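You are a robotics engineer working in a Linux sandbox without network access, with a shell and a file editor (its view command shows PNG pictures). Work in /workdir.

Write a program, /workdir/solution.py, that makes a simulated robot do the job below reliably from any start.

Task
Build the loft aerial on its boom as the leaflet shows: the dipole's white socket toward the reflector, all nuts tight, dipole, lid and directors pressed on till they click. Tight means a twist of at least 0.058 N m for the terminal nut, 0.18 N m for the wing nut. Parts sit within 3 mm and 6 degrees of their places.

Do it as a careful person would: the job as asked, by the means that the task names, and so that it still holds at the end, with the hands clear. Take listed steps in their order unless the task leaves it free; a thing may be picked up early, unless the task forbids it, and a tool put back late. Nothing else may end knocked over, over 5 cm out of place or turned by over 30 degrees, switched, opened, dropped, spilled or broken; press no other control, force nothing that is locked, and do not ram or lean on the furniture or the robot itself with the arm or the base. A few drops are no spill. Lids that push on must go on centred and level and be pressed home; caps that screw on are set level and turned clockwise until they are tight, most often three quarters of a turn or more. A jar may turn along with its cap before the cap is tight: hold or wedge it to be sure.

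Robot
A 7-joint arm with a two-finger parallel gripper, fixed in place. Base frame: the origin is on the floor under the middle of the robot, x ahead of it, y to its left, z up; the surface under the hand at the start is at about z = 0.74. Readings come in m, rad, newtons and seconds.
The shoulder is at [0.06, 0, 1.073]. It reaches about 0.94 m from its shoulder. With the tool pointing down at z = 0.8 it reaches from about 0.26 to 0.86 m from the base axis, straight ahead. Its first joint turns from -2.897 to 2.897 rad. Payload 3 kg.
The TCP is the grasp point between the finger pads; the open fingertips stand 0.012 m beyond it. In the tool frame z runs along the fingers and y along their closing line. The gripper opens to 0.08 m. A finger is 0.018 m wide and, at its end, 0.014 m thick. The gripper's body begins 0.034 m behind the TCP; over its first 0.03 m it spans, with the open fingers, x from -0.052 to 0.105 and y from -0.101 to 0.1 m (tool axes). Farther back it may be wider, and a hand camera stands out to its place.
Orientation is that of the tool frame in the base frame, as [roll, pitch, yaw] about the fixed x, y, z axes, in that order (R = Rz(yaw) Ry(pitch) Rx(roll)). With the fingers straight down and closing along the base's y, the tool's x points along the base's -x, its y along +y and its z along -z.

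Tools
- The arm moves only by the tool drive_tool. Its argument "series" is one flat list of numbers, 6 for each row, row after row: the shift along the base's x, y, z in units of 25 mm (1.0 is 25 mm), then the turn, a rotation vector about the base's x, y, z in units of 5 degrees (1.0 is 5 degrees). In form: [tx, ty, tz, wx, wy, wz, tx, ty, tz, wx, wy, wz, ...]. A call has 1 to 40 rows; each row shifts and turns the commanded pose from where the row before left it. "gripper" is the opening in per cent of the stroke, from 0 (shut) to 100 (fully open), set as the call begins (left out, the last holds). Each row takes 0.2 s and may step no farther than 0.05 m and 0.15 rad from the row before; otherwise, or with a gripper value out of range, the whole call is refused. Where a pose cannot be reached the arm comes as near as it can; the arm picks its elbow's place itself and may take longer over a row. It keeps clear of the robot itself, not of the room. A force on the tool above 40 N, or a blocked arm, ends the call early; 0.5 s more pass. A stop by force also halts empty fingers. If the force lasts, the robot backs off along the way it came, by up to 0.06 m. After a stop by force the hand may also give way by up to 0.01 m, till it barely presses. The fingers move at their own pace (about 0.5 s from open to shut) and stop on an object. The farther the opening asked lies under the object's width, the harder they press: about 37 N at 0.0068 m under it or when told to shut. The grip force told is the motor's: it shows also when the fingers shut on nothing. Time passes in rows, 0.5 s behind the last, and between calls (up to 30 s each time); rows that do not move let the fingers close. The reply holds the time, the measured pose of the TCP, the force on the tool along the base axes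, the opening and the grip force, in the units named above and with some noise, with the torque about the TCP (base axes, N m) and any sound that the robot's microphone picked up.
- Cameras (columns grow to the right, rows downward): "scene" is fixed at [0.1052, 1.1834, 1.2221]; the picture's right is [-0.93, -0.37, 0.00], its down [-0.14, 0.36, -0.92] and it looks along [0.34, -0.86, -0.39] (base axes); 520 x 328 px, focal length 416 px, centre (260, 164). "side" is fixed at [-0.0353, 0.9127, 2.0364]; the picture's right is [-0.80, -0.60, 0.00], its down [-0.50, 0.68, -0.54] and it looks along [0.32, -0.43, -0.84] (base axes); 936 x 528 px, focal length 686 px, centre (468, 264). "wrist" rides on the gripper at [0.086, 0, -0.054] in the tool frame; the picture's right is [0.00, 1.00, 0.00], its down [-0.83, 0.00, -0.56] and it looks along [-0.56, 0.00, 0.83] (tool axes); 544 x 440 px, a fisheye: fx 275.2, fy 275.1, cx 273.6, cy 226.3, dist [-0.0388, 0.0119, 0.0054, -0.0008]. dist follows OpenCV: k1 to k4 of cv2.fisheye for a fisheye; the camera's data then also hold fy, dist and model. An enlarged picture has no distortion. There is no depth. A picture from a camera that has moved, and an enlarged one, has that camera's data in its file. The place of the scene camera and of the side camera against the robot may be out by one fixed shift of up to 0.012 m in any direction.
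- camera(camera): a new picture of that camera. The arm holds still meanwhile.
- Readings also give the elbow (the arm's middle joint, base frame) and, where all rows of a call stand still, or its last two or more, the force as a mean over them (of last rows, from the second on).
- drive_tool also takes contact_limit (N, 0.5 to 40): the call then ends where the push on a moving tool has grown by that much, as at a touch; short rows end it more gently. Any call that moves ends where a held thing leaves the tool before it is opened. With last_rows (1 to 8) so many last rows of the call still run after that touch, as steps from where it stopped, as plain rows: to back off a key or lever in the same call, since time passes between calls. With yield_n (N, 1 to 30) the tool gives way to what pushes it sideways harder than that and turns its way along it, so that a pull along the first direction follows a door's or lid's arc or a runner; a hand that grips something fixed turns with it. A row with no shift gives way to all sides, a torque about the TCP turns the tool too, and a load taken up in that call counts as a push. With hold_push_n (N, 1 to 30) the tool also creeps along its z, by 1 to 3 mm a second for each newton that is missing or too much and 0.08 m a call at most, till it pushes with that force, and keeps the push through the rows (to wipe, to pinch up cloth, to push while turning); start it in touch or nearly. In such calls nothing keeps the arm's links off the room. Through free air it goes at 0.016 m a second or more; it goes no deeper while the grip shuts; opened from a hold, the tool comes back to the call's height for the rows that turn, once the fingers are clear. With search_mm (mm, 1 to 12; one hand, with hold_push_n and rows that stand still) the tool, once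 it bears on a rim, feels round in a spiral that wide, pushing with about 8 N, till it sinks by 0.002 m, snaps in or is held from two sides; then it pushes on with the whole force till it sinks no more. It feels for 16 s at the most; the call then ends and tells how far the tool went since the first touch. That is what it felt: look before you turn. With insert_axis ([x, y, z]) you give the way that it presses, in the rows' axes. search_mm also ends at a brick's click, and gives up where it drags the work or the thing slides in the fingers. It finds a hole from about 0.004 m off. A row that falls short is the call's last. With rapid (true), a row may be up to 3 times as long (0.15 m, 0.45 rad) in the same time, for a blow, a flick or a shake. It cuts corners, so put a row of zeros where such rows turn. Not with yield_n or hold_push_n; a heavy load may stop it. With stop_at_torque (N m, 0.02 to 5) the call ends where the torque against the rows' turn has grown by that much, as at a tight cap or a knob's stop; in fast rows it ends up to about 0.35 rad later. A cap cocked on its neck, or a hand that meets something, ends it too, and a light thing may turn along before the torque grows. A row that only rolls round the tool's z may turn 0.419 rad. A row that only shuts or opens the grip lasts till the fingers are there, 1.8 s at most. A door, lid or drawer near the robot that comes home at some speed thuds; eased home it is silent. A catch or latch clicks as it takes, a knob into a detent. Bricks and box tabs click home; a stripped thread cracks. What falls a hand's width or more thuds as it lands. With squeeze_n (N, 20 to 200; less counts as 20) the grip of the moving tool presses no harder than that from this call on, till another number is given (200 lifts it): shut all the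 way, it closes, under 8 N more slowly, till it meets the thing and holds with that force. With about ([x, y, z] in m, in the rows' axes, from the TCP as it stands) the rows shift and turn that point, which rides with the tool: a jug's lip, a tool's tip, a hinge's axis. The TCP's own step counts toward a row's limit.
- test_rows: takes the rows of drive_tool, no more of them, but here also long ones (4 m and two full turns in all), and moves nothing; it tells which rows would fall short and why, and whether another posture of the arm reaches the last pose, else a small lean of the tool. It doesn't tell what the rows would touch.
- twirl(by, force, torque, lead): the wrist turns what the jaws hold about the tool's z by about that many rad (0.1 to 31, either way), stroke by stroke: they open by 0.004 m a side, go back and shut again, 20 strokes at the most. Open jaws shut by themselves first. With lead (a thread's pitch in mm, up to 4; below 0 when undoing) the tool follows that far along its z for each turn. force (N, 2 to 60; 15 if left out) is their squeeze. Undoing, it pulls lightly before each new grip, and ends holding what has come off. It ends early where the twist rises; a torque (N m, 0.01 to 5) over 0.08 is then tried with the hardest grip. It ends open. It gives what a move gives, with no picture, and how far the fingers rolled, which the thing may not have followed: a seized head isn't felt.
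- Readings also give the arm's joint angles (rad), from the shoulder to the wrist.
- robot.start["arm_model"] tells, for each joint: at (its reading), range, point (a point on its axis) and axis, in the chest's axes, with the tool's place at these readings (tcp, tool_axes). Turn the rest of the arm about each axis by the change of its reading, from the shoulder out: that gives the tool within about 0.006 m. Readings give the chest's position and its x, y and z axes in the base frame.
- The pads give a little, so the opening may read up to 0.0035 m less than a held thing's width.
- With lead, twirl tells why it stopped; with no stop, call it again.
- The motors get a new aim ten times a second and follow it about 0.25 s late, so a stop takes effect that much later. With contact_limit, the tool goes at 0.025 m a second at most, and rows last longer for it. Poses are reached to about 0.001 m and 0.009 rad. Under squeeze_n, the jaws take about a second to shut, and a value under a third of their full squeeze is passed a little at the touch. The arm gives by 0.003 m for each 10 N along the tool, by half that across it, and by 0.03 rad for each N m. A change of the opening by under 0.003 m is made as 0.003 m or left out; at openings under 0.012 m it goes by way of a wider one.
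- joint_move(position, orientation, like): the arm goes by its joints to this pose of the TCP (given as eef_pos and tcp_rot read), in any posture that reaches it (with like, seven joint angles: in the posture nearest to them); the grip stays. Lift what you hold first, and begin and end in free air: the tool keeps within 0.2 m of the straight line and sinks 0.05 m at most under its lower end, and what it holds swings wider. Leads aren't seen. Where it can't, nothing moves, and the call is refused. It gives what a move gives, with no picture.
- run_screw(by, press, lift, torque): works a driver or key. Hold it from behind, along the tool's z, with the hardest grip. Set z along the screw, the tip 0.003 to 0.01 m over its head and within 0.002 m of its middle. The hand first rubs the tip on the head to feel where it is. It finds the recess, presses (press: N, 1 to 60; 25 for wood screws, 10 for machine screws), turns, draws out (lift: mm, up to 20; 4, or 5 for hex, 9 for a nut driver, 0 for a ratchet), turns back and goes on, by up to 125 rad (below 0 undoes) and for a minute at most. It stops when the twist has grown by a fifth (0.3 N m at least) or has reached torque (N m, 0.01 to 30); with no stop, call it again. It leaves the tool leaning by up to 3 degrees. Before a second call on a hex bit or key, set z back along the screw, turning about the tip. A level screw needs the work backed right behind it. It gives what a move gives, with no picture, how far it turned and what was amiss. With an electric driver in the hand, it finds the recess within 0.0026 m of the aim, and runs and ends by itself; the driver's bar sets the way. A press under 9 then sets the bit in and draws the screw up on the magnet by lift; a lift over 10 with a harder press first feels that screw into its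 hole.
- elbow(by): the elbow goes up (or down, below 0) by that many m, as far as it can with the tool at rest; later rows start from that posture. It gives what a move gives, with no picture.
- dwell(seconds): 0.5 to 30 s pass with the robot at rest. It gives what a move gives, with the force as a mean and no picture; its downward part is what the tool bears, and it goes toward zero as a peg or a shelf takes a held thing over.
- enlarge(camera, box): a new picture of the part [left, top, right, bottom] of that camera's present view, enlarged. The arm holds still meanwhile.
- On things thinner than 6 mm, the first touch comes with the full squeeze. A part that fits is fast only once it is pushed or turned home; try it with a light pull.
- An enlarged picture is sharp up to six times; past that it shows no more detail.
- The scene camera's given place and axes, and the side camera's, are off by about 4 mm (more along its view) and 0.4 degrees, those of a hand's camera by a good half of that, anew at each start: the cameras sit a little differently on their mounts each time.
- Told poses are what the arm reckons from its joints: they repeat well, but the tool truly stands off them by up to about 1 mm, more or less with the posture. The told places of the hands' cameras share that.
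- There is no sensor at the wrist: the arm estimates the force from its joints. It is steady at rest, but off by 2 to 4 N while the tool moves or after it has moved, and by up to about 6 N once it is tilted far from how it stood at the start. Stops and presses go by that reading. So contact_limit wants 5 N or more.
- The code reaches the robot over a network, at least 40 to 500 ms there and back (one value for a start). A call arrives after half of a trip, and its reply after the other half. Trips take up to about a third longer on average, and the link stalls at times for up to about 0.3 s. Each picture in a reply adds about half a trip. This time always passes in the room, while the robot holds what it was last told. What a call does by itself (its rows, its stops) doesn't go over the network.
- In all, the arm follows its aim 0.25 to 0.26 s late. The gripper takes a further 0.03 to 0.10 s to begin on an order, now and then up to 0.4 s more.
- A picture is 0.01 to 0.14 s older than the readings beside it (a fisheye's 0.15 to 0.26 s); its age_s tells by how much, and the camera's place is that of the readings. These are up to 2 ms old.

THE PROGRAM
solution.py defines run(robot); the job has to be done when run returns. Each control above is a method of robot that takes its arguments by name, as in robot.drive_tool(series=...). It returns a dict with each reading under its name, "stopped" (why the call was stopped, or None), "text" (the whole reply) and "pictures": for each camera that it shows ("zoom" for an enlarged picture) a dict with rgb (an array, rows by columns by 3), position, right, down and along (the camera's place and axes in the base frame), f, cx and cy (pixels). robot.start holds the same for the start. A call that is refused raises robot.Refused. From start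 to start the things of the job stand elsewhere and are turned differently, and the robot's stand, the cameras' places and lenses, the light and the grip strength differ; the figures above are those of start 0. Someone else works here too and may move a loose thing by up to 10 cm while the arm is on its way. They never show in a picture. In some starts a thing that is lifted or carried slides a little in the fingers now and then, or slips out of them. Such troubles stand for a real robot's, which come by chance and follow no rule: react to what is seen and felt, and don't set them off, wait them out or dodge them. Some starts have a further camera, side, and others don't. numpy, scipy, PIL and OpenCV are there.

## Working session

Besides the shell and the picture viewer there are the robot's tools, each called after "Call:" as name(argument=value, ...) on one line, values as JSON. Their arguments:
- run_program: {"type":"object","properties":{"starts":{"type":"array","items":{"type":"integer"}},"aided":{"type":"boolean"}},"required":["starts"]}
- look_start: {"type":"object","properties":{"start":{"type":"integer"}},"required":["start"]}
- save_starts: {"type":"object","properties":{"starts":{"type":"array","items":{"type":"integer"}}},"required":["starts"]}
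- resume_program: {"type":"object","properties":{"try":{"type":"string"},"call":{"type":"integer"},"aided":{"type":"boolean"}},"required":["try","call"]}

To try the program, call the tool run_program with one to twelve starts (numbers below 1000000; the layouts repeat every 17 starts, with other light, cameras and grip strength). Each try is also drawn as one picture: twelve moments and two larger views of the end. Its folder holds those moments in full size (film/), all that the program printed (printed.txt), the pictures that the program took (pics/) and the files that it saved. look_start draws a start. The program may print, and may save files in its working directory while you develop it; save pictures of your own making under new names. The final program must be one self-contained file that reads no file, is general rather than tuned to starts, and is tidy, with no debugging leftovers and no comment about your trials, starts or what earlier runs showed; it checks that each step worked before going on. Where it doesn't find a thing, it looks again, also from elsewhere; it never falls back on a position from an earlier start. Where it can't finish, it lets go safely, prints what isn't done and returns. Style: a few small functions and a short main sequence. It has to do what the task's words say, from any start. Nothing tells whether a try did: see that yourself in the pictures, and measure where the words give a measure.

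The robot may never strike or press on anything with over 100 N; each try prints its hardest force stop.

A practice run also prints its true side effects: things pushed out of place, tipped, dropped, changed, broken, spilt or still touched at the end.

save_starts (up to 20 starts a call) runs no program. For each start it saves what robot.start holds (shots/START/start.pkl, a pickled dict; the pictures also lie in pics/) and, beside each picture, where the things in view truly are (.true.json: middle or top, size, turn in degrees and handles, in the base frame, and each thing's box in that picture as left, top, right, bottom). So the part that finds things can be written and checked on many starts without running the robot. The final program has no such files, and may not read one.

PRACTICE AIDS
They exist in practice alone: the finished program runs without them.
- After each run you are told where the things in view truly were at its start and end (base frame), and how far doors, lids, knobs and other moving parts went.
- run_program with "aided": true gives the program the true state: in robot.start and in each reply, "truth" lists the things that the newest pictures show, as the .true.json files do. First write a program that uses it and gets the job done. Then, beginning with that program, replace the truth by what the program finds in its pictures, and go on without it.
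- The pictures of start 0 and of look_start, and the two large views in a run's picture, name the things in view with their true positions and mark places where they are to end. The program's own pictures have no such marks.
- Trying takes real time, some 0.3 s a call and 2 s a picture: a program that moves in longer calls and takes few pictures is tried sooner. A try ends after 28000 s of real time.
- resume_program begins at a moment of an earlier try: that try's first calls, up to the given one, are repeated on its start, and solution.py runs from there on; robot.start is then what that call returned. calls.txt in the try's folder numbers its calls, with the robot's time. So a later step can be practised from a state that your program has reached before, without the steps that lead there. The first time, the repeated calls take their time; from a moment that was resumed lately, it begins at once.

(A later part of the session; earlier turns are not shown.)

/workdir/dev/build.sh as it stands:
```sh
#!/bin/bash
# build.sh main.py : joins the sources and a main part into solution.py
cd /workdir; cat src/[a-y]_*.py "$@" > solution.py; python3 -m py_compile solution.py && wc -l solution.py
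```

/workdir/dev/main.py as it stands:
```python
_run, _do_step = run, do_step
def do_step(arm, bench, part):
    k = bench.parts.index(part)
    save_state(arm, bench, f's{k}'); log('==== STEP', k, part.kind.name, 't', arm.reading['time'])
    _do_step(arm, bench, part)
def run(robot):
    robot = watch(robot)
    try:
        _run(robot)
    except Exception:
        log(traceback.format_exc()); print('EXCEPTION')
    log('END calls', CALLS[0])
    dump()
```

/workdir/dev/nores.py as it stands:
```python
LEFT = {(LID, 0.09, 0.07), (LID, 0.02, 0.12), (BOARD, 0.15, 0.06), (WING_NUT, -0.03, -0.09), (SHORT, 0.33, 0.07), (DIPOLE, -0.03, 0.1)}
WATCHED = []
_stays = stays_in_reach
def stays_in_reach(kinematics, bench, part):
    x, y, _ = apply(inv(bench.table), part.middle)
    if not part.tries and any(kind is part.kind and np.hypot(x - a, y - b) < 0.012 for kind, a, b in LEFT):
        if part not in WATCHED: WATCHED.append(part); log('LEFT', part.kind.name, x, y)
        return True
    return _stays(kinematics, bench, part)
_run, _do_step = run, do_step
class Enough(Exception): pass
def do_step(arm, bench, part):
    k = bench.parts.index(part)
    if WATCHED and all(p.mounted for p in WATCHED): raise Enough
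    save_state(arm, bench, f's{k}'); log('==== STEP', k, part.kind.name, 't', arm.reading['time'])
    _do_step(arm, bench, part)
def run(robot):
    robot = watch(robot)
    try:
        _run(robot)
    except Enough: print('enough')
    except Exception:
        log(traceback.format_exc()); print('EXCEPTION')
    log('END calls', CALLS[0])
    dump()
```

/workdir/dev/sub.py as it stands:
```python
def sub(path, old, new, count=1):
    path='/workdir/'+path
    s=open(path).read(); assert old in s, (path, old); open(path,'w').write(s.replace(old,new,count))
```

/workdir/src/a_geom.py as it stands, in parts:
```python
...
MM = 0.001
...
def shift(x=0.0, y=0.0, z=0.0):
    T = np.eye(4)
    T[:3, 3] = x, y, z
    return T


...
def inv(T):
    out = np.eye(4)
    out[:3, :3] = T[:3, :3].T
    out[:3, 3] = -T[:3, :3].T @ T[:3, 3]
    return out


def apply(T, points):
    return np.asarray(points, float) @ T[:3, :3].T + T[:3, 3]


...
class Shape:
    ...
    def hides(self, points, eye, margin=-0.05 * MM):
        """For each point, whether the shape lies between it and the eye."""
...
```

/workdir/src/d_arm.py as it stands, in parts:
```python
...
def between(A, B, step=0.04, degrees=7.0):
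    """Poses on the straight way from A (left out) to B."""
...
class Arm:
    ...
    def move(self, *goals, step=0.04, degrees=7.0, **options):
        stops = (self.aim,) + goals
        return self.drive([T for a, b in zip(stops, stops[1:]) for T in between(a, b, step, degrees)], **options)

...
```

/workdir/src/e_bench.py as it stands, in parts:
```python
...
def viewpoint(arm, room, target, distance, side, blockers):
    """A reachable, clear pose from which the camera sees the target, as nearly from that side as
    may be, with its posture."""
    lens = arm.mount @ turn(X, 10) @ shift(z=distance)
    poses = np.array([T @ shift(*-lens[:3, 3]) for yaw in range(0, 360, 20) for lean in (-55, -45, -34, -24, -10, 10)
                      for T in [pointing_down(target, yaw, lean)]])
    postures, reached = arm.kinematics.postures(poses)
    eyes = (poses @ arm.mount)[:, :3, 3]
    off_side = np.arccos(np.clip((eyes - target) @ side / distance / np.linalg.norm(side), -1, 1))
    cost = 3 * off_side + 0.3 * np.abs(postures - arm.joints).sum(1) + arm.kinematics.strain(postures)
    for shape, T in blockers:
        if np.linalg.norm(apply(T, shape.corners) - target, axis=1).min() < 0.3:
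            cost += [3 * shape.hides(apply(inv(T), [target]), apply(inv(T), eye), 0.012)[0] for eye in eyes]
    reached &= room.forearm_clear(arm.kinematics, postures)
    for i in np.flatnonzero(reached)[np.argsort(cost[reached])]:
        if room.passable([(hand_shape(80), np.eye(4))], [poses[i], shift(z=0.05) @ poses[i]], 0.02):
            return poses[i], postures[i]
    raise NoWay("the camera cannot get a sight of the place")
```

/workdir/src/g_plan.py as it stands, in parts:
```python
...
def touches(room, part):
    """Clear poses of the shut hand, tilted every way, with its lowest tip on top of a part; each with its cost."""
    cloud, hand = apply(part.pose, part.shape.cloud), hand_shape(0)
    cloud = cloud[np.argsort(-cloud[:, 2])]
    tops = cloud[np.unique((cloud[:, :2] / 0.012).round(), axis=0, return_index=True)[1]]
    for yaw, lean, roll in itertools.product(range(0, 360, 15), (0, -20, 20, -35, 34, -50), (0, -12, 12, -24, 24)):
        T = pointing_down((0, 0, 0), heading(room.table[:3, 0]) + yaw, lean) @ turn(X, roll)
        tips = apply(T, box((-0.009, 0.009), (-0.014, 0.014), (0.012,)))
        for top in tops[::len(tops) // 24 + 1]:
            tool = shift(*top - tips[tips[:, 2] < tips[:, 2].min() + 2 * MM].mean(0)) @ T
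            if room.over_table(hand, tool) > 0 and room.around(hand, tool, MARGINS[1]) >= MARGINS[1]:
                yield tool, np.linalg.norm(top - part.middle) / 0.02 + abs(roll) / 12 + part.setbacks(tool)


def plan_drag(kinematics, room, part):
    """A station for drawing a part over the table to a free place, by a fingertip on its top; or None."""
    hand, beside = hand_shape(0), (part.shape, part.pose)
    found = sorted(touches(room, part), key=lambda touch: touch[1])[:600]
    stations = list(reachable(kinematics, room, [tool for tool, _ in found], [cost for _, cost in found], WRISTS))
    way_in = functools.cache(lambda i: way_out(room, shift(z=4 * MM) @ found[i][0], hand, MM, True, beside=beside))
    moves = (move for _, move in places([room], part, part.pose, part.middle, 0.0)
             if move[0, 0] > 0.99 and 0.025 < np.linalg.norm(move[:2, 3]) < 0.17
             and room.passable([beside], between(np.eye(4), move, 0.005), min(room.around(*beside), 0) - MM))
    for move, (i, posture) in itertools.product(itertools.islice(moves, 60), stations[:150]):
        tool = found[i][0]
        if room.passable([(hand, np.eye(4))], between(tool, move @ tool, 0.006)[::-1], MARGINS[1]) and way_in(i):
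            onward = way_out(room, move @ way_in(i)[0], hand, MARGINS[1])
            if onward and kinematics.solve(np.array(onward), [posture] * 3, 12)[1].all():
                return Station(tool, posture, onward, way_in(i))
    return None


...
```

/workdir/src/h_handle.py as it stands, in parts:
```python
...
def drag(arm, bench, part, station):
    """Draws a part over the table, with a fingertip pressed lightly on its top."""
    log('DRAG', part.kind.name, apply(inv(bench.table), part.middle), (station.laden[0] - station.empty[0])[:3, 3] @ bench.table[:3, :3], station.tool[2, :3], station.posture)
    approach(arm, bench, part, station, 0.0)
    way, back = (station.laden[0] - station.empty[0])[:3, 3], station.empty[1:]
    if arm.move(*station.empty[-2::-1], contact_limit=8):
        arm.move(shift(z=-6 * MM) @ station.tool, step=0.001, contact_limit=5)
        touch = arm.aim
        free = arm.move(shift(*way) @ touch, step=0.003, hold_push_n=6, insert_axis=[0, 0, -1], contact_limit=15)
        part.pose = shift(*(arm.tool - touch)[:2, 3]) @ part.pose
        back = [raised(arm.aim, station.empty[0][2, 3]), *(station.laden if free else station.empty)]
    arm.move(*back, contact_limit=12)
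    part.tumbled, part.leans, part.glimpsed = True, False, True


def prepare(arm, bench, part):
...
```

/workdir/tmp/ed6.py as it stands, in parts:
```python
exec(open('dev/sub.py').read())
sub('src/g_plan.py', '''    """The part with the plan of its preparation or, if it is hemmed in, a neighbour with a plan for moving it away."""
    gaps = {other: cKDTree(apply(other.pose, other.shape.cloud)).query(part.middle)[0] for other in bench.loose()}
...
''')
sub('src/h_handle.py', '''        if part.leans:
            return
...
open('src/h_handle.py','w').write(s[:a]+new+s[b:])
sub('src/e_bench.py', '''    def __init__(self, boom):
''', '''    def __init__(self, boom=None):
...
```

```bash
cd /workdir && python - <<'E'
exec(open('dev/sub.py').read())
sub('src/e_bench.py','''    for shape, T in blockers:
        if np.linalg.norm(apply(T, shape.corners) - target, axis=1).min() < 0.3:
            cost += [3 * shape.hides(apply(inv(T), [target]), apply(inv(T), eye), 0.012)[0] for eye in eyes]
''','''    for (shape, T), margin in itertools.product(blockers, (0.012, 0.006, 0.0)):
        if np.linalg.norm(apply(T, shape.corners) - target, axis=1).min() < 0.3:
            cost += [2.5 * shape.hides(apply(inv(T), [target]), apply(inv(T), eye), margin)[0] for eye in eyes]
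''')
E
for s in 273 274 277 287 281; do echo == $s; grep -A12 "^DRAG" runs/049_start$s/log.txt | grep -E "DRAG|hold_push|contact_limit': 5|locate" | sed -E 's/([0-9]\.[0-9]{3})[0-9]+/\1/g' | cut -c1-260; done; cat dev/t_drag.py; cat src/b_models.py | sed -n 1,182p
```

```text
== 273
DRAG lid [0.089, 0.066, 0.015] [0.145, 0.058, 0.0] [-0.559, 0.337, -0.757] [0.926, 0.789, 0.120, 1.700, 0.774, 0.965, -1.760]
   > 1311.5 drive_tool {'series': 11, 'contact_limit': 5} p [0.301, 0.591, 0.788] F [-2.9, -1.3, 1.0] Tz -0.27 w 0.0 25.4 stopped in row 9: the force on the tool changed by as much as was asked; the commanded pose now lies on the row's line, as far along as th
   > 1320.0 drive_tool {'series': 40, 'hold_push_n': 6, 'insert_axis': [0, 0, -1], 'contact_limit': 15} p [0.408, 0.543, 0.758] F [-5.4, 2.6, 5.8] Tz -0.19 w 0.0 25.1  
   > 1321.0 drive_tool {'series': 13, 'hold_push_n': 6, 'insert_axis': [0, 0, -1], 'contact_limit': 15} p [0.410, 0.543, 0.758] F [-1.4, -0.4, 3.8] Tz -0.14 w 0.0 25.7 stopped in row 3: the force on the tool changed by as much as was asked; the commanded pose 
DRAG lid [0.087, 0.065, 0.015] [0.147, 0.059, 0.0] [-0.559, 0.337, -0.757] [0.934, 0.809, 0.121, 1.664, 0.767, 0.972, -1.742]
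   > 1402.9 drive_tool {'series': 11, 'contact_limit': 5} p [0.302, 0.599, 0.788] F [-0.2, -0.3, 2.9] Tz -0.14 w 0.0 25.7 stopped in row 10: the force on the tool changed by as much as was asked; the commanded pose now lies on the row's line, as far along as t
   > 1410.8 drive_tool {'series': 40, 'hold_push_n': 6, 'insert_axis': [0, 0, -1], 'contact_limit': 15} p [0.396, 0.557, 0.758] F [-2.4, -2.4, 3.9] Tz -0.33 w 0.0 26.1 stopped in row 37: the force on the tool changed by as much as was asked; the commanded pose
locate 69 lid as lid False q -0.905 sight 0.946 edges 0.0 moved 54.857 up 1.0 [true d [51.4, 1.5, 0.5] tilt 0 yaw 177.0 vs 87.5]
DRAG lid [0.094, 0.065, 0.015] [0.141, 0.059, 0.0] [0.573, -0.333, -0.748] [1.016, 0.793, 0.007, 1.682, 0.870, 1.017, 1.326]
   > 1499.9 drive_tool {'series': 11, 'contact_limit': 5} p [0.306, 0.591, 0.788] F [-1.3, -2.6, 2.7] Tz -0.22 w 0.0 26.0 stopped in row 11: the force on the tool changed by as much as was asked; the commanded pose now lies on the row's line, as far along as t
   > 1507.2 drive_tool {'series': 40, 'hold_push_n': 6, 'insert_axis': [0, 0, -1], 'contact_limit': 15} p [0.392, 0.558, 0.758] F [1.1, -2.0, -0.8] Tz -0.16 w 0.0 26.0 stopped in row 34: the force on the tool changed by as much as was asked; the commanded pose
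DRAG lid [0.103, 0.069, 0.015] [0.131, 0.055, 0.0] [0.342, -0.195, -0.919] [1.192, 0.752, -0.105, 1.718, 0.623, 0.876, 1.405]
   > 1598.9 drive_tool {'series': 11, 'contact_limit': 5} p [0.308, 0.590, 0.786] F [-2.0, -0.7, 2.6] Tz 0.0 w 0.0 25.7 stopped in row 11: the force on the tool changed by as much as was asked; the commanded pose now lies on the row's line, as far along as the
   > 1607.6 drive_tool {'series': 40, 'hold_push_n': 6, 'insert_axis': [0, 0, -1], 'contact_limit': 15} p [0.413, 0.550, 0.757] F [-0.2, -0.8, 1.6] Tz 0.06 w 0.0 25.9 stopped in row 40: the force on the tool changed by as much as was asked; the commanded pose 
== 274
DRAG lid [0.024, 0.123, 0.015] [0.150, 0.002, 0.0] [0.342, 0.195, -0.919] [1.125, 1.180, 0.055, 0.901, 0.276, 1.320, 0.300]
   > 1319.5 drive_tool {'series': 11, 'contact_limit': 5} p [0.304, 0.696, 0.786] F [1.3, 0.3, 3.4] Tz -0.15 w 0.0 29.7 stopped in row 11: the force on the tool changed by as much as was asked; the commanded pose now lies on the row's line, as far along as the
   > 1327.2 drive_tool {'series': 40, 'hold_push_n': 6, 'insert_axis': [0, 0, -1], 'contact_limit': 15} p [0.373, 0.627, 0.756] F [0.0, 1.5, -0.5] Tz 0.13 w 0.0 29.0 stopped in row 36: the force on the tool changed by as much as was asked; the commanded pose n
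locate 65 lid as lid False q -0.997 sight 0.599 edges 0.0 moved 54.857 up 1.0 [true d [45.9, -38.4, -8.6] tilt 90 yaw 150.0 vs 12.5]
DRAG lid [0.001, 0.12, 0.025] [0.153, 0.005, 0.0] [-0.0, 0.0, -1.0] [1.265, 1.048, -0.007, 1.124, 0.007, 0.969, 0.733]
DRAG lid [0.008, 0.118, 0.023] [0.166, 0.006, 0.0] [-0.0, 0.0, -1.0] [1.249, 1.046, 0.001, 1.135, -0.001, 0.959, 0.466]
   > 1411.4 drive_tool {'series': 11, 'contact_limit': 5} p [0.301, 0.726, 0.800] F [-0.3, 2.5, 1.1] Tz -0.09 w 0.0 29.0 stopped in row 10: the force on the tool changed by as much as was asked; the commanded pose now lies on the row's line, as far along as th
   > 1417.7 drive_tool {'series': 40, 'hold_push_n': 6, 'insert_axis': [0, 0, -1], 'contact_limit': 15} p [0.356, 0.675, 0.776] F [0.5, 4.1, 0.3] Tz -0.19 w 0.0 29.6 stopped in row 29: the force on the tool changed by as much as was asked; the commanded pose n
DRAG lid [0.031, 0.118, 0.015] [0.163, 0.006, 0.0] [0.342, 0.382, -0.858] [1.065, 1.169, 0.086, 0.956, 0.452, 1.240, 0.199]
   > 1463.8 drive_tool {'series': 11, 'contact_limit': 5} p [0.312, 0.705, 0.788] F [0.6, 1.8, 3.3] Tz 0.15 w 0.0 28.7 stopped in row 8: the force on the tool changed by as much as was asked; the commanded pose now lies on the row's line, as far along as the t
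   > 1472.4 drive_tool {'series': 40, 'hold_push_n': 6, 'insert_axis': [0, 0, -1], 'contact_limit': 15} p [0.398, 0.627, 0.758] F [-3.0, 5.4, 5.1] Tz 0.13 w 0.0 29.0  
   > 1476.0 drive_tool {'series': 15, 'hold_push_n': 6, 'insert_axis': [0, 0, -1], 'contact_limit': 15} p [0.431, 0.597, 0.758] F [-3.0, 4.9, 5.0] Tz 0.19 w 0.0 29.5  
DRAG lid [0.036, 0.116, 0.026] [0.158, 0.008, 0.0] [-0.0, 0.0, -1.0] [1.211, 0.949, 0.028, 1.304, -0.029, 0.888, -2.417]
DRAG lid [0.036, 0.117, 0.015] [0.158, 0.007, 0.0] [0.342, 0.195, -0.919] [1.139, 1.205, 0.059, 0.857, 0.275, 1.334, 0.320]
   > 1571.7 drive_tool {'series': 11, 'contact_limit': 5} p [0.295, 0.702, 0.782] F [0.9, 1.2, -0.2] Tz -0.01 w 0.0 29.7  
   > 1580.3 drive_tool {'series': 40, 'hold_push_n': 6, 'insert_axis': [0, 0, -1], 'contact_limit': 15} p [0.383, 0.624, 0.764] F [-3.9, 4.8, 5.4] Tz -0.05 w 0.0 29.3  
   > 1583.5 drive_tool {'series': 13, 'hold_push_n': 6, 'insert_axis': [0, 0, -1], 'contact_limit': 15} p [0.412, 0.597, 0.764] F [-3.1, 3.7, 6.6] Tz -0.08 w 0.0 29.4  
== 277
DRAG matching board [0.151, 0.059, 0.006] [0.043, 0.006, 0.0] [0.342, -0.382, -0.858] [1.082, 0.901, -0.039, 1.447, 0.238, 1.306, 1.115]
DRAG matching board [0.104, 0.097, 0.006] [0.090, -0.012, 0.0] [0.573, 0.333, -0.748] [0.908, 0.928, 0.130, 1.496, 0.737, 1.012, 0.372]
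   > 744.1 drive_tool {'series': 11, 'contact_limit': 5} p [0.329, 0.622, 0.771] F [-2.0, -0.6, -0.4] Tz -0.03 w 0.0 31.0 stopped in row 10: the force on the tool changed by as much as was asked; the commanded pose now lies on the row's line, as far along as t
   > 750.4 drive_tool {'series': 31, 'hold_push_n': 6, 'insert_axis': [0, 0, -1], 'contact_limit': 15} p [0.376, 0.561, 0.758] F [-0.3, 0.7, -0.7] Tz 0.19 w 0.0 30.6 stopped in row 29: the force on the tool changed by as much as was asked; the commanded pose n
locate 46 matching board as matching board False q -0.436 sight 0.999 edges 0.0 moved 47.638 up 1.0 [true d [14.9, -26.4, 0.2] tilt 0 yaw -15.0 vs 45.0]
DRAG matching board [0.104, 0.095, 0.006] [0.090, -0.010, 0.0] [0.573, 0.333, -0.748] [0.919, 0.946, 0.131, 1.463, 0.734, 1.017, 0.390]
   > 822.5 drive_tool {'series': 11, 'contact_limit': 5} p [0.327, 0.633, 0.769] F [-0.9, 1.5, 4.0] Tz 0.09 w 0.0 31.2  
   > 829.3 drive_tool {'series': 31, 'hold_push_n': 6, 'insert_axis': [0, 0, -1], 'contact_limit': 15} p [0.380, 0.564, 0.758] F [-6.3, 6.6, 8.2] Tz -0.06 w 0.0 30.7  
== 287
DRAG dipole [-0.025, 0.096, 0.018] [0.080, 0.028, 0.0] [-0.559, 0.0, -0.829] [0.465, 1.160, 0.098, 1.014, 0.517, 1.193, -2.094]
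   > 693.0 drive_tool {'series': 11, 'contact_limit': 5} p [0.654, 0.449, 0.780] F [1.0, -0.8, 1.5] Tz -0.01 w 0.0 26.1 stopped in row 5: the force on the tool changed by as much as was asked; the commanded pose now lies on the row's line, as far along as the 
   > 697.2 drive_tool {'series': 29, 'hold_push_n': 6, 'insert_axis': [0, 0, -1], 'contact_limit': 15} p [0.667, 0.412, 0.755] F [2.3, 0.4, 0.7] Tz 0.01 w 0.0 25.6 stopped in row 16: the force on the tool changed by as much as was asked; the commanded pose now
DRAG dipole [-0.027, 0.098, 0.018] [0.102, 0.006, 0.0] [-0.559, 0.172, -0.810] [0.479, 1.189, 0.094, 0.943, 0.512, 1.292, -1.848]
   > 741.9 drive_tool {'series': 9, 'contact_limit': 5} p [0.643, 0.458, 0.779] F [0.9, -0.2, 0.4] Tz -0.16 w 0.0 26.4  
   > 749.8 drive_tool {'series': 35, 'hold_push_n': 6, 'insert_axis': [0, 0, -1], 'contact_limit': 15} p [0.65, 0.357, 0.759] F [0.7, 2.8, 7.6] Tz 0.06 w 0.0 26.0  
locate 37 dipole as dipole True q 0.830 sight 0.999 edges 0.871 moved 30.740 up 1.0 [true d [-0.9, 0.9, 0.4] tilt 0 yaw 150.0 vs 149.8]
== 281
DRAG blue director [0.326, 0.070, 0.009] [0.168, 0.014, 0.0] [0.342, 0.195, -0.919] [-0.076, 0.644, 0.029, 1.917, 0.214, 0.948, -0.170]
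   > 2044.7 drive_tool {'series': 11, 'contact_limit': 5} p [0.606, 0.001, 0.776] F [-0.9, 0.9, 1.3] Tz 0.12 w 0.0 24.4 stopped in row 9: the force on the tool changed by as much as was asked; the commanded pose now lies on the row's line, as far along as the 
   > 2053.3 drive_tool {'series': 40, 'hold_push_n': 6, 'insert_axis': [0, 0, -1], 'contact_limit': 15} p [0.618, -0.115, 0.757] F [-2.8, 8.2, 6.7] Tz 0.06 w 0.0 24.6  
   > 2057.3 drive_tool {'series': 17, 'hold_push_n': 6, 'insert_axis': [0, 0, -1], 'contact_limit': 15} p [0.624, -0.167, 0.757] F [-0.9, 8.4, 5.6] Tz 0.12 w 0.0 25.1  
DRAG blue director [0.360, 0.071, 0.009] [0.154, 0.013, 0.0] [0.342, -0.195, -0.919] [-0.039, 0.646, -0.021, 1.909, -0.150, 0.972, 0.275]
   > 2129.9 drive_tool {'series': 11, 'contact_limit': 5} p [0.601, -0.052, 0.776] F [0.9, 0.3, 0.2] Tz -0.16 w 0.0 23.7 stopped in row 8: the force on the tool changed by as much as was asked; the commanded pose now lies on the row's line, as far along as the
   > 2136.4 drive_tool {'series': 40, 'hold_push_n': 6, 'insert_axis': [0, 0, -1], 'contact_limit': 15} p [0.609, -0.134, 0.757] F [0.2, 0.2, 0.9] Tz 0.04 w 0.0 24.2 stopped in row 30: the force on the tool changed by as much as was asked; the commanded pose n
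__n=__name__; __name__='x'; exec(open('/workdir/dev/t_hard.py').read()); __name__=__n
HARD=eval('['+open('/workdir/tmp/hardlist.txt').read()+']')
if __name__=='__main__':
  for n in HARD[int(sys.argv[1])::2]:
    b,kin,p=case(n); t=time.time()
    if p.kind is TERMINAL_NUT: continue
    for o in b.loose():
        if o is not p and cKDTree(apply(o.pose,o.shape.cloud)).query(p.middle)[0]<0.14: o.pose=shift(z=-1)@o.pose
    s=plan_drag(kin,b.room(p),p)
    print(n,p.kind.name,apply(inv(b.table),p.middle)[:2].round(3),'up %.2f'%p.pose[2,2],s and ((s.laden[0]-s.empty[0])[:3,3]@b.table[:3,:3])[:2].round(2), s and (lean(s.tool), round(np.degrees(np.arcsin(s.tool[2,1]))), round(s.posture[4],1)),round(time.time()-t),flush=True)


# ---------------------------------------------------------------- the aerial, the leaflet and the hand (mm)

SIDES = (-1, 1)
LOOKS_LIKE = {"black": "light", "yellow": "gold"}
TABLE_Z, BOOM_HEIGHT = 0.7404, 0.08
WALL_X, WALL_Y, TABLE_FRONT = 0.845, 0.50, -0.22
DIPOLE_X, TERMINAL_Y = 80, 19
DIRECTOR_X = (140, 190, 240, 290, 340, 390, 440)


def boom_shape():
    """Origin at the foot of the stud, x toward the directors."""
    solids = [("light", box((-58.5, 454.5), (-7.3, 7.3), (-14.8, 0))), ("light", post(0, 0, (-1, 10.5), 3))]
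    solids += [("black", box(x, (-7.5, 7.5), (-15, 0.1))) for x in ((-61, -58.5), (454.5, 457))]
    solids += [("light", post(x, 0, (-1, 4.3), 2.5)) for x in (DIPOLE_X,) + DIRECTOR_X]
    for x in (39.5, 364.5):
        solids += [("foot", box((x - 19.6, x + 19.6), (-34.6, 34.6), (-80, -75.6))),
                   ("foot", post(x, 0, (-76, -15), 11))]
    return Shape(solids, 1.5)


def reflector_shape():
    """Origin under the bracket's hole, where it rests on the boom."""
    solids = [("light", box((-43, 17), (-9.7, 9.7), (0, 2))), ("hole", post(0, 0, (1.9, 2.05), 3.9))]
    solids += [("mirror", box((-44.8, -42.8), (-120, 120), (z, z + 9.8))) for z in (20.2, 40.2)]
    solids += [("mirror", box((-44.8, -42.8), (-22, 22), (0, 50)))]
    for s in SIDES:
        solids += [("mirror", box((-43, 17), (7.8 * s, 9.7 * s), (-12, 1))),
                   ("light", box((-43, -17.3), (12 * s, 120 * s), (-40, -38.4)))]
        solids += [("mirror", box((-44.8, -42.8), (12 * s, 120 * s), (z, z + 9.8))) for z in (-40, -19.9, 0.1)]
        solids += [("mirror", box((-44.8, -42.8), (a * s, b * s), (-40, 50))) for a, b in ((9, 22), (111, 120))]
    return Shape(solids, 1.5)


def wing_nut_shape():
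    wing = np.array([(6.4, 1.1), (11.5, 3.3), (17.1, 12), (16, 17.7), (11.5, 17.9), (6.4, 9.7)])
    return Shape([("gold", post(0, 0, (0, 9.2), 6.9))]
                 + [("gold", plate(wing * (s, 1), (-1.5, 1.5))) for s in SIDES], 0.5)


def dipole_shape():
    """Origin where it rests on the boom; the socket points along -x."""
    solids = [("black", box((-23.8, 23.8), (-34.8, 34.8), (0, 12))),
              ("black", box((-21.7, 21.7), (-32.7, 32.7), (11, 15))), ("light", rod((-23, 0, 7), (-38, 0, 7), 5))]
    arc = [(16 * np.cos(a), 102 + 16 * np.sin(a)) for a in np.linspace(0, np.pi, 5)]
    for s in SIDES:
        solids += [("black", box((-20, 20), (7.8 * s, 11 * s), (-12, 1))),
                   ("gold", post(0, TERMINAL_Y * s, (14, 24), 2)),
                   ("tube", rod((16 * s, -102, 8), (16 * s, 102, 8), 4, sides=8))]
        solids += [("tube", rod((a[0], s * a[1], 8), (b[0], s * b[1], 8), 4, sides=8)) for a, b in zip(arc, arc[1:])]
    return Shape(solids, 1.0)


def board_shape():
    solids = [("green", box((-16, 16), (-28, 28), (0, 1.6))), ("coil", box((-7, 7), (-5, 5), (1, 13.6)))]
    return Shape(solids + [("hole", post(0, TERMINAL_Y * s, (-0.05, 1.65), 2.85)) for s in SIDES], 0.7)


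def terminal_nut_shape():
    return Shape([("gold", post(0, 0, (0, 5), 5.1)), ("gold", post(0, 0, (3.8, 18.2), 7.1)),
                  ("hole", post(0, 0, (-0.05, 18.25), 2.2))], 0.5)


def lid_shape():
    """The thin second solid stands for the rim of its opening."""
    return Shape([("light", box((-23.8, 23.8), (-34.8, 34.8), (0, 30))),
                  ("light", box((-21.8, 21.8), (-32.8, 32.8), (-0.05, 0.1)))], 1.0)


def director_shape(colour, length):
    """Origin where it rests on the boom; the rod lies along y."""
    solids = [(colour, box((-9.9, 9.9), (-11.9, 11.9), (0, 16.7)))]
    solids += [(colour, box((-9.9, 9.9), (7.9 * s, 11.9 * s), (-12, 0))) for s in SIDES]
    for s in SIDES:
        joint = (0, s * (length / 2 - 4), 10.8)
        solids += [("tube", rod((0, 11 * s, 10.8), joint, 4, sides=8)),
                   (colour, rod(joint, (0, s * length / 2, 10.8), 4.5, sides=12))]
    return Shape(solids, 0.8)


def leaflet_shape():
    """Origin in the middle of its lower edge; it leans back along x."""
    return Shape([("paper", plate(((0, 0), (1, 4), (147, 269), (149, 268), (3, 0)), (-210, 210))),
                  ("prop", plate(((10, 0), (135, 240), (193, 0)), (-170, 170))),
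                  ("prop", box((3, 193), (-218, 218), (0, 1)))], 3.0)


def finger_shape():
    """What the camera sees of a finger, with its pad's face at y = 0."""
    return Shape([("pad", box((-8.65, 8.65), (-0.3, 9.1), (-7.5, 7.5))),
                  ("finger", box((-8.65, 8.65), (9.1, 14), (-7.5, 7.5))),
                  ("shank", np.vstack([box((-8.65, 8.65), (8, 15), (-7.5,)), box((-10, 10), (19, 33), (-27,))]))], 0.4)


@functools.lru_cache(maxsize=None)
def hand_shape(opening, seen=False):
    """The room that the hand takes up, in the tool's frame, or just what of it the camera sees."""
    y, solids = opening / 2, [box((-21, 21), (-103, 103), (-50, -34.5))]
    for s in SIDES:
        solids += [box((-9, 9), (s * y, s * (y + 15)), (-7.5, 9 if seen else 12)),
                   np.vstack([box((-9, 9), (s * y, s * (y + 15)), (-4,)),
                              box((-10, 10), (s * (y + 8), s * (y + (32 if seen else 25.5))), (-22, -34))])]
    if not seen:
        solids += [box((-32, 32), (-104, 104), (-115, -50)), box((-52, 52), (-90, 90), (-165, -115)),
                   plate(((94, -47), (115, -76), (95, -90), (73, -61)), (-16, 16)),
                   box((30, 90), (-8, 8), (-105, -68)), box((-53, -30), (-30, 30), (-90, -43))]
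    return Shape([("hand", solid) for solid in solids], 20.0)


BOOM, LEAFLET, FINGER = boom_shape(), leaflet_shape(), finger_shape()
FLOOR = Shape([("floor", box((-600, 900), (-900, 1000 * TABLE_FRONT), (-1, 0)))], 200.0)
NEXT_TABLE = Shape([("clutter", box((-560, -420), (-200, 85), (0, 25)))], 3.0)


class Hold:
    """A place for the TCP on a part and the axis that the fingers close along. A firm hold serves
    for mounting. To clear the table, the hand may take it higher by its slack. In a rough hold the
    part may turn as the fingers close, by about its twist."""

    def __init__(self, point, axis, width, firm=False, slack=4.5, twist=0.0):
        self.point, self.axis, self.width = np.array(point) * MM, axis, width * MM
        self.firm, self.slack, self.twist, self.rough = firm, slack * MM, twist, bool(twist)


class Kind:
    """A kind of part. Its rests are the ways it can lie on a table: upright, then tipped ever
    farther; the first few are usual. Its twins are the turns about its upright that leave it the same."""

    def __init__(self, name, shape, colour, holds=(), tips=(), usual=1, twins=(0, 180)):
        self.name, self.shape, self.colour, self.holds, self.usual = name, shape, colour, holds, usual
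        self.twins = [turn(Z, angle) for angle in twins]
        self.middle = (shape.low + shape.high) / 2
        self.radius = np.linalg.norm(shape.corners - self.middle, axis=1).max()
        self.rests = [self.resting(T) for T in (np.eye(4), *tips)]

    def resting(self, T):
        """The turned part with its middle over the origin and its lowest point at z = 0."""
        return shift(*-apply(T, self.middle)[:2], -apply(T, self.shape.corners)[:, 2].min()) @ T


def director_kind(colour, length):
    holds = [Hold((0, 0, z), X, 19.8, firm=True) for z in (13, 23)]
    holds += [Hold((17 * s, 0, 3.2), Y, 23.8, slack=2.5) for s in SIDES]
    holds += [Hold((0, 0, z), Y, 23.8, slack=6.5) for z in (-4.5, -9)]
    holds += [Hold((0, y * s, 10.8), axis, 8, slack=10)
              for y in (25, 42, length / 2 - 6) for s in SIDES for axis in (X, Z)]
    return Kind(f"{colour} director", director_shape(colour, length), LOOKS_LIKE.get(colour, colour), holds,
                tips=[turn(Y, 90), turn(Y, 180)], usual=2)


REFLECTOR = Kind("reflector", reflector_shape(), "light", tips=[turn(Y, 39), turn(Y, -90)], twins=(0,), holds=[
    Hold((-43.8, 0, 38), X, 2, firm=True), Hold((0, 0, -4), Y, 19.4, slack=10),
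    *(Hold((-43.8, 45 * s, 45), X, 2) for s in SIDES)])
WING_NUT = Kind("wing nut", wing_nut_shape(), "gold", usual=5,
                tips=[turn(X, 90) @ turn(Z, roll) for roll in (0, 18.5, -18.5)] + [turn(X, 121)], holds=[
    Hold((0, 0, 15.5), Y, 13.8, firm=True), Hold((0, 0, 14.5), X, 34.2, slack=14), Hold((0, 0, 6.6), Z, 13.3, slack=10),
    *(Hold((-2.3 * s, 0, 10.5), turn(Y, 38 * s)[:3, 0], 30.3, slack=10) for s in SIDES)])
DIPOLE = Kind("dipole", dipole_shape(), "light", tips=[turn(Y, a) for a in (90, 158, 197.5)], twins=(0,), holds=[
    Hold((0, 0, 10), Y, 69.6, firm=True), Hold((-35, 0, 7), Y, 10, slack=10), Hold((-40, 0, 9), Y, 10),
    *(Hold((0, y * s, 8), X, width) for y, width in ((22, 47.6), (48, 40), (66, 40), (82, 40)) for s in SIDES)])
BOARD = Kind("matching board", board_shape(), "green", tips=[turn(Y, 127), turn(X, 152.5), turn(Y, 180)], holds=[
    Hold((0, 0, 15), X, 14, firm=True), Hold((0, 0, 17), Y, 10),
    Hold((0, 0, 0.8), X, 32, slack=8), Hold((0, 0, 0.8), Y, 56, slack=8)])
TERMINAL_NUT = Kind("terminal nut", terminal_nut_shape(), "gold", tips=[turn(X, 90), turn(X, 180)], usual=2,
                    twins=range(0, 360, 30), holds=[
    *(Hold((0, 0, 24.7), turn(Z, angle)[:3, 0], 14, firm=True) for angle in range(0, 180, 30)),
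    Hold((0, 0, 11), X, 14, slack=10), Hold((0, 0, 9), Z, 18, slack=10)])
LID = Kind("lid", lid_shape(), "light", tips=[turn(Y, 90), turn(X, 90), turn(Y, 180)], holds=[
    Hold((0, 0, 22), X, 47.6, firm=True), Hold((0, 0, 22), Y, 69.6, slack=10),
    *(Hold((0, 22 * s, 22), X, 47.6, slack=10) for s in SIDES)])
LONG, MEDIUM, SHORT = director_kind("red", 170), director_kind("yellow", 150), director_kind("blue", 130)
KINDS = (REFLECTOR, WING_NUT, DIPOLE, BOARD, TERMINAL_NUT, LID, LONG, MEDIUM, SHORT)
LOOK_ALIKES = ((LONG,), (SHORT,), (BOARD,), (MEDIUM, WING_NUT, TERMINAL_NUT), (LID, DIPOLE, REFLECTOR))
SHEET = Kind("leaflet", LEAFLET, "paper", twins=(0,))

# The leaflet's steps: each kind with its seat in the boom's frame.
STEPS = [(kind, shift(*np.array(seat) * MM)) for kind, seat in (
    (REFLECTOR, (0, 0, 0)), (WING_NUT, (0, 0, 2)), (DIPOLE, (DIPOLE_X, 0, 0)), (BOARD, (DIPOLE_X, 0, 16)),
    *((TERMINAL_NUT, (DIPOLE_X, TERMINAL_Y * s, 17.6)) for s in SIDES), (LID, (DIPOLE_X, 0, 12)),
    *zip([LONG] * 2 + [MEDIUM] * 2 + [SHORT] * 3, [(x, 0, 0) for x in DIRECTOR_X]))]
```

```bash
cd /workdir && python - <<'E'
exec(open('dev/sub.py').read())
sub('src/g_plan.py','''    tops = cloud[np.unique((cloud[:, :2] / 0.012).round(), axis=0, return_index=True)[1]]
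''','''    tops = cloud[np.unique((cloud[:, :2] / 0.012).round(), axis=0, return_index=True)[1]]
    outward = (tops - part.middle) * (1, 1, 0)
    tops -= outward * 4 * MM / np.linalg.norm(outward, axis=1, keepdims=True).clip(min=4 * MM)
''')
sub('src/g_plan.py','''    for move, (i, posture) in itertools.product(itertools.islice(moves, 60), stations[:150]):
''','''    for (i, posture), move in itertools.product(stations[:150], itertools.islice(moves, 60)):
''')
sub('src/h_handle.py','''        touch = arm.aim
        free = arm.move(shift(*way) @ touch, step=0.003, hold_push_n=6, insert_axis=[0, 0, -1], contact_limit=15)
        part.pose = shift(*(arm.tool - touch)[:2, 3]) @ part.pose
''','''        touch = arm.aim
        for T in between(touch, shift(*way) @ touch, 0.025):
            free = arm.move(shift(*(T - arm.aim)[:2, 3]) @ arm.aim, step=0.003, contact_limit=15,
                            hold_push_n=8, insert_axis=[0, 0, -1])
            if not free or (touch - arm.tool)[2, 3] > 5 * MM:
                break
        part.pose = shift(*(arm.tool - touch)[:2, 3]) @ part.pose
''')
sub('src/h_handle.py','''    """Draws a part over the table, with a fingertip pressed lightly on its top."""''','''    """Draws a part over the table for as long as a fingertip, pressed lightly on its top, stays there."""''')
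E
(OMP_NUM_THREADS=1 timeout 560 python dev/t_drag.py 0 > tmp/d0.txt 2>&1 &  OMP_NUM_THREADS=1 timeout 560 python dev/t_drag.py 1 > tmp/d1.txt 2>&1; wait); cat tmp/d0.txt tmp/d1.txt | cut -c1-120
```

```text
6 lid [0.185 0.016] up 1.00 [0.11 0.05] (-50, 0, np.float64(0.2)) 7
8 matching board [-0.015 -0.019] up 1.00 None None 5
11 wing nut [-0.036 -0.016] up 0.00 None None 3
14 yellow director [ 0.085 -0.019] up 1.00 None None 13
16 lid [0.153 0.057] up 1.00 [0.04 0.05] (-35, 0, np.float64(0.7)) 9
21 yellow director [ 0.164 -0.012] up 0.00 [ 0.07 -0.12] (-50, 15, np.float64(-2.6)) 11
25 wing nut [ 0.067 -0.014] up 1.00 [ 0.01 -0.08] (-50, 8, np.float64(-2.3)) 2
30 dipole [0.014 0.076] up 1.00 None None 7
36 wing nut [-0.017  0.062] up 0.00 None None 2
50 yellow director [0.143 0.092] up 0.00 [0.11 0.01] (-35, 0, np.float64(0.4)) 9
60 matching board [ 0.202 -0.01 ] up 1.00 [-0.01  0.07] (-35, 0, np.float64(0.1)) 3
63 lid [-0.036 -0.005] up 1.00 [-0.15 -0.03] (-50, 0, np.float64(-0.4)) 9
70 matching board [ 0.143 -0.024] up 1.00 None None 3
78 matching board [0.083 0.04 ] up 1.00 None None 5
84 red director [0.182 0.057] up 0.00 [0.07 0.05] (-35, 0, np.float64(0.6)) 9
88 wing nut [-0.036  0.083] up 0.00 None None 3
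90 matching board [0.164 0.036] up -0.60 [0.01 0.03] (0, 12, np.float64(0.1)) 7
92 lid [ 0.125 -0.011] up 0.00 [ 0.07 -0.08] (-20, 0, np.float64(0.8)) 8
104 yellow director [ 0.27  -0.016] up 1.00 None None 6
108 blue director [0.257 0.037] up 1.00 [0.14 0.05] (-35, 0, np.float64(0.0)) 6
112 wing nut [ 0.015 -0.052] up 0.00 None None 3
122 yellow director [ 0.278 -0.036] up 1.00 [ 0.08 -0.08] (-35, 19, np.float64(2.2)) 4
124 yellow director [0.157 0.045] up 0.00 None None 11
138 lid [-0.016 -0.059] up 1.00 None None 8
145 lid [0.108 0.053] up 0.00 [0.07 0.03] (-20, 0, np.float64(0.8)) 8
149 wing nut [0.059 0.052] up 0.00 [ 0.08 -0.01] (0, 24, np.float64(0.4)) 3
162 wing nut [-0.09   0.006] up 0.00 [-0.08 -0.06] (-50, 0, np.float64(-0.5)) 2
167 wing nut [-0.038  0.048] up 0.00 None None 2
171 wing nut [0.018 0.078] up 0.00 [0.14 0.01] (-50, 0, np.float64(0.7)) 3
175 lid [ 0.167 -0.022] up 1.00 [ 0.05 -0.09] (0, -12, np.float64(-0.2)) 8
181 yellow director [ 0.094 -0.009] up 0.00 None None 14
197 blue director [0.306 0.038] up 0.00 [0.15 0.05] (-50, 0, np.float64(0.4)) 6
225 lid [-0.033 -0.051] up 1.00 [-0.09 -0.1 ] (-35, 0, np.float64(-0.4)) 8
3 wing nut [-0.04  -0.025] up 1.00 None None 2
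7 lid [0.084 0.074] up 1.00 [ 0.09 -0.01] (-35, -10, np.float64(0.3)) 10
9 blue director [0.238 0.03 ] up 1.00 None None 12
12 dipole [ 0.126 -0.019] up -0.93 None None 5
15 red director [0.124 0.022] up 1.00 None None 13
19 matching board [ 0.109 -0.034] up 1.00 None None 4
22 matching board [0.036 0.08 ] up -1.00 None None 12
28 blue director [0.303 0.016] up 0.00 None None 7
35 matching board [0.161 0.04 ] up 1.00 [0.03 0.06] (20, 22, np.float64(0.2)) 4
45 lid [0.089 0.046] up 1.00 [0.11 0.04] (-35, -19, np.float64(0.4)) 10
59 lid [ 0.215 -0.001] up 1.00 [0.06 0.11] (-35, 0, np.float64(0.1)) 6
61 matching board [-0.045  0.036] up 1.00 None None 5
67 matching board [0.054 0.079] up -0.60 None None 8
69 lid [ 0.148 -0.03 ] up 1.00 [ 0.01 -0.06] (0, 12, np.float64(0.8)) 10
71 dipole [-0.015  0.001] up 1.00 [-0.15 -0.04] (-50, 0, np.float64(-0.5)) 7
77 yellow director [0.127 0.036] up 0.00 None None 12
86 lid [ 0.131 -0.044] up 1.00 [ 0.02 -0.11] (0, 12, np.float64(0.8)) 10
89 lid [0.155 0.016] up 1.00 [-0.    0.07] (-20, -11, np.float64(0.4)) 9
91 dipole [ 0.11  -0.025] up 1.00 None None 5
105 red director [ 0.136 -0.013] up 0.00 [-0.04 -0.16] (-35, 10, np.float64(-2.6)) 12
111 wing nut [-0.046  0.009] up 0.00 None None 3
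118 blue director [0.25 0.02] up 1.00 None None 6
123 red director [ 0.178 -0.017] up 1.00 [-0.    0.12] (-20, 0, np.float64(0.1)) 6
127 wing nut [-0.034 -0.094] up 0.00 None None 2
132 wing nut [-0.012  0.062] up 1.00 None None 3
143 matching board [0.07  0.088] up 1.00 None None 4
146 yellow director [0.205 0.037] up -1.00 None None 7
164 wing nut [-0.031  0.115] up 0.00 None None 2
166 red director [0.162 0.016] up 1.00 None None 8
173 wing nut [0.069 0.012] up 0.00 [0.01 0.07] (34, 0, np.float64(0.1)) 3
185 dipole [ 0.14  -0.007] up 1.00 [-0.05 -0.13] (-50, 8, np.float64(-1.8)) 5
203 yellow director [0.097 0.039] up 0.00 None None 13
213 red director [0.174 0.005] up 1.00 [0.02 0.1 ] (-20, 0, np.float64(0.1)) 8
223 blue director [0.31  0.043] up 0.00 [0.13 0.02] (-50, 0, np.float64(0.3)) 5
231 lid [0.09  0.032] up 1.00 None None 11
```

```bash
cd /workdir && bash dev/build.sh dev/log.py dev/nores.py; python -m pyflakes solution.py | head
```

```text
2182 solution.py
python3.13: No module named pyflakes
```

Call:
run_program(starts=[280,273,274,277], aided=true)

```text
start 280: the program ran to its end; ended at 874 s after 444 calls; force stops 0; side effects: none; picture: runs/050_start280/film.png
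truly, at the start (base frame, m): matching board middle [0.324, 0.602, 0.747], turned 74.0 degrees; reflector screen middle [-0.022, 0.831, 0.785], turned 154.0 degrees; long director middle [0.614, 0.141, 0.75], turned 165.0 degrees; long director middle [0.824, 0.354, 0.75], turned 115.0 degrees; medium director middle [0.456, 0.088, 0.75], turned 54.0 degrees; medium director middle [0.256, 0.446, 0.75], turned 9.0 degrees; short director middle [0.514, 0.221, 0.75], turned 139.0 degrees; short director middle [0.554, 0.384, 0.75], turned 151.0 degrees; short director middle [0.36, 0.283, 0.75], turned -155.0 degrees; folded dipole middle [0.051, 0.724, 0.758], turned 141.0 degrees; terminal nut middle [0.085, 0.506, 0.747], turned -14.0 degrees; terminal nut middle [0.488, 0.264, 0.747], turned 113.0 degrees; junction lid middle [0.214, 0.713, 0.755], turned 43.0 degrees; wing nut middle [0.094, 0.583, 0.747], turned -84.0 degrees
truly, at the end (base frame, m): matching board middle [0.633, 0.322, 0.747], turned 114.0 degrees; reflector screen middle [0.171, 0.635, 0.825], turned -45.0 degrees; long director middle [0.614, 0.141, 0.75], turned 165.0 degrees; long director middle [0.824, 0.354, 0.75], turned 115.0 degrees; medium director middle [0.456, 0.088, 0.75], turned 54.0 degrees; medium director middle [0.661, 0.264, 0.75], turned -91.0 degrees; short director middle [0.514, 0.221, 0.75], turned 139.0 degrees; short director middle [0.554, 0.384, 0.75], turned 151.0 degrees; short director middle [0.36, 0.283, 0.75], turned -155.0 degrees; folded dipole middle [-0.032, 0.759, 0.758], turned 142.0 degrees; terminal nut middle [0.689, 0.179, 0.749], turned -20.0 degrees; terminal nut middle [0.562, 0.195, 0.747], turned 133.0 degrees; junction lid middle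 [0.491, 0.492, 0.755], turned 43.0 degrees; wing nut middle [0.18, 0.626, 0.832], turned 93.0 degrees; aerial leaflet middle [0.55, 0.681, 0.873], turned -39.0 degrees
enough

start 273: the program ran to its end; ended at 1699 s after 700 calls; force stops 0; side effects: none; picture: runs/050_start273/film.png
truly, at the start (base frame, m): matching board middle [0.354, 0.51, 0.747], turned -43.0 degrees; reflector screen middle [0.107, 0.833, 0.785], turned 136.0 degrees; long director middle [0.54, 0.386, 0.75], turned 156.0 degrees; long director middle [0.695, 0.307, 0.754], turned 51.0 degrees; medium director middle [0.559, 0.245, 0.75], turned -46.0 degrees; medium director middle [0.702, 0.45, 0.75], turned -142.0 degrees; short director middle [0.468, 0.114, 0.754], turned 60.0 degrees; short director middle [0.63, 0.173, 0.75], turned 62.0 degrees; short director middle [0.296, 0.388, 0.75], turned -90.0 degrees; folded dipole middle [0.166, 0.715, 0.758], turned 126.0 degrees; terminal nut middle [0.378, 0.212, 0.747], turned -96.0 degrees; terminal nut middle [0.289, 0.267, 0.747], turned 10.0 degrees; junction lid middle [0.29, 0.61, 0.755], turned -176.0 degrees; wing nut middle [0.101, 0.451, 0.747], turned 52.0 degrees
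truly, at the end (base frame, m): matching board middle [0.237, 0.569, 0.843], turned 134.0 degrees; reflector screen middle [0.171, 0.635, 0.825], turned -45.0 degrees; long director middle [0.576, 0.406, 0.75], turned 116.0 degrees; long director middle [0.695, 0.307, 0.754], turned 51.0 degrees; medium director middle [0.559, 0.245, 0.75], turned -46.0 degrees; medium director middle [0.702, 0.45, 0.75], turned -142.0 degrees; short director middle [0.468, 0.114, 0.754], turned 60.0 degrees; short director middle [0.63, 0.173, 0.75], turned 62.0 degrees; short director middle [-0.059, 0.704, 0.754], turned -171.0 degrees; folded dipole middle [0.232, 0.574, 0.826], turned -45.0 degrees; terminal nut middle [0.223, 0.556, 0.847], turned -127.0 degrees; terminal nut middle [0.25, 0.583, 0.847], turned 163.0 degrees; junction lid middle [0.237, 0.569, 0.847], turned 135.0 degrees; wing nut middle [0.18, 0.626, 0.832], turned 95.0 degrees; aerial leaflet middle [0.524, 0.722, 0.873], turned -45.0 degrees
enough

start 274: the program ran to its end; ended at 1776 s after 802 calls; force stops 0; side effects: none; picture: runs/050_start274/film.png
truly, at the start (base frame, m): matching board middle [0.417, 0.592, 0.747], turned -107.0 degrees; reflector screen middle [-0.066, 0.815, 0.785], turned 142.0 degrees; long director middle [0.293, 0.369, 0.75], turned -114.0 degrees; long director middle [0.632, 0.354, 0.75], turned 51.0 degrees; medium director middle [0.477, 0.302, 0.75], turned -40.0 degrees; medium director middle [0.633, 0.241, 0.754], turned 48.0 degrees; short director middle [0.534, 0.179, 0.75], turned -124.0 degrees; short director middle [0.645, 0.288, 0.754], turned 45.0 degrees; short director middle [0.781, 0.497, 0.75], turned 86.0 degrees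; folded dipole middle [0.149, 0.757, 0.758], turned 138.0 degrees; terminal nut middle [0.404, 0.477, 0.747], turned -133.0 degrees; terminal nut middle [0.455, 0.45, 0.747], turned 93.0 degrees; junction lid middle [0.284, 0.696, 0.755], turned 132.0 degrees; wing nut middle [0.153, 0.41, 0.747], turned 161.0 degrees; aerial leaflet middle [0.54, 0.72, 0.873], turned -34.0 degrees
truly, at the end (base frame, m): matching board middle [0.238, 0.57, 0.843], turned -45.0 degrees; reflector screen middle [0.171, 0.635, 0.825], turned -45.0 degrees; long director middle [0.293, 0.369, 0.75], turned -114.0 degrees; long director middle [0.632, 0.354, 0.75], turned 51.0 degrees; medium director middle [0.604, 0.094, 0.75], turned -101.0 degrees; medium director middle [0.633, 0.241, 0.754], turned 48.0 degrees; short director middle [0.534, 0.179, 0.75], turned -124.0 degrees; short director middle [0.645, 0.288, 0.754], turned 45.0 degrees; short director middle [0.394, 0.194, 0.75], turned 27.0 degrees; folded dipole middle [0.232, 0.574, 0.826], turned -45.0 degrees; terminal nut middle [0.224, 0.556, 0.847], turned -87.0 degrees; junction lid middle [0.237, 0.569, 0.847], turned 135.0 degrees; wing nut middle [0.18, 0.626, 0.832], turned 85.0 degrees; aerial leaflet middle [0.54, 0.72, 0.873], turned -34.0 degrees
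Starting again: the lid did not come up with the hand.
enough

start 277: the program ran to its end; ended at 806 s after 423 calls; force stops 0; side effects: none; picture: runs/050_start277/film.png
truly, at the start (base frame, m): matching board middle [0.33, 0.56, 0.747], turned -15.0 degrees; reflector screen middle [-0.025, 0.671, 0.785], turned 47.0 degrees; long director middle [0.571, 0.116, 0.75], turned 55.0 degrees; long director middle [0.746, 0.324, 0.75], turned 178.0 degrees; medium director middle [0.485, 0.066, 0.754], turned 51.0 degrees; medium director middle [0.621, 0.247, 0.754], turned 29.0 degrees; short director middle [0.468, 0.24, 0.75], turned -44.0 degrees; short director middle [0.622, 0.413, 0.75], turned -26.0 degrees; short director middle [0.367, 0.304, 0.75], turned -74.0 degrees; folded dipole middle [0.173, 0.778, 0.758], turned -61.0 degrees; terminal nut middle [0.258, 0.338, 0.747], turned 103.0 degrees; terminal nut middle [0.372, 0.464, 0.747], turned -131.0 degrees; junction lid middle [0.315, 0.424, 0.755], turned -125.0 degrees; wing nut middle [0.108, 0.539, 0.747], turned 69.0 degrees
truly, at the end (base frame, m): matching board middle [0.237, 0.57, 0.843], turned 135.0 degrees; reflector screen middle [0.17, 0.635, 0.825], turned -45.0 degrees; long director middle [0.571, 0.116, 0.75], turned 55.0 degrees; long director middle [0.746, 0.324, 0.75], turned 178.0 degrees; medium director middle [0.485, 0.066, 0.754], turned 51.0 degrees; medium director middle [0.621, 0.247, 0.754], turned 29.0 degrees; short director middle [0.468, 0.24, 0.75], turned -44.0 degrees; short director middle [0.622, 0.413, 0.75], turned -26.0 degrees; short director middle [0.367, 0.304, 0.75], turned -74.0 degrees; folded dipole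 middle [0.232, 0.574, 0.826], turned -45.0 degrees; terminal nut middle [0.258, 0.338, 0.747], turned 103.0 degrees; terminal nut middle [0.366, 0.223, 0.747], turned -12.0 degrees; junction lid middle [0.705, 0.136, 0.755], turned 135.0 degrees; wing nut middle [0.18, 0.626, 0.832], turned -95.0 degrees; aerial leaflet middle [0.505, 0.674, 0.873], turned -45.0 degrees
enough
```

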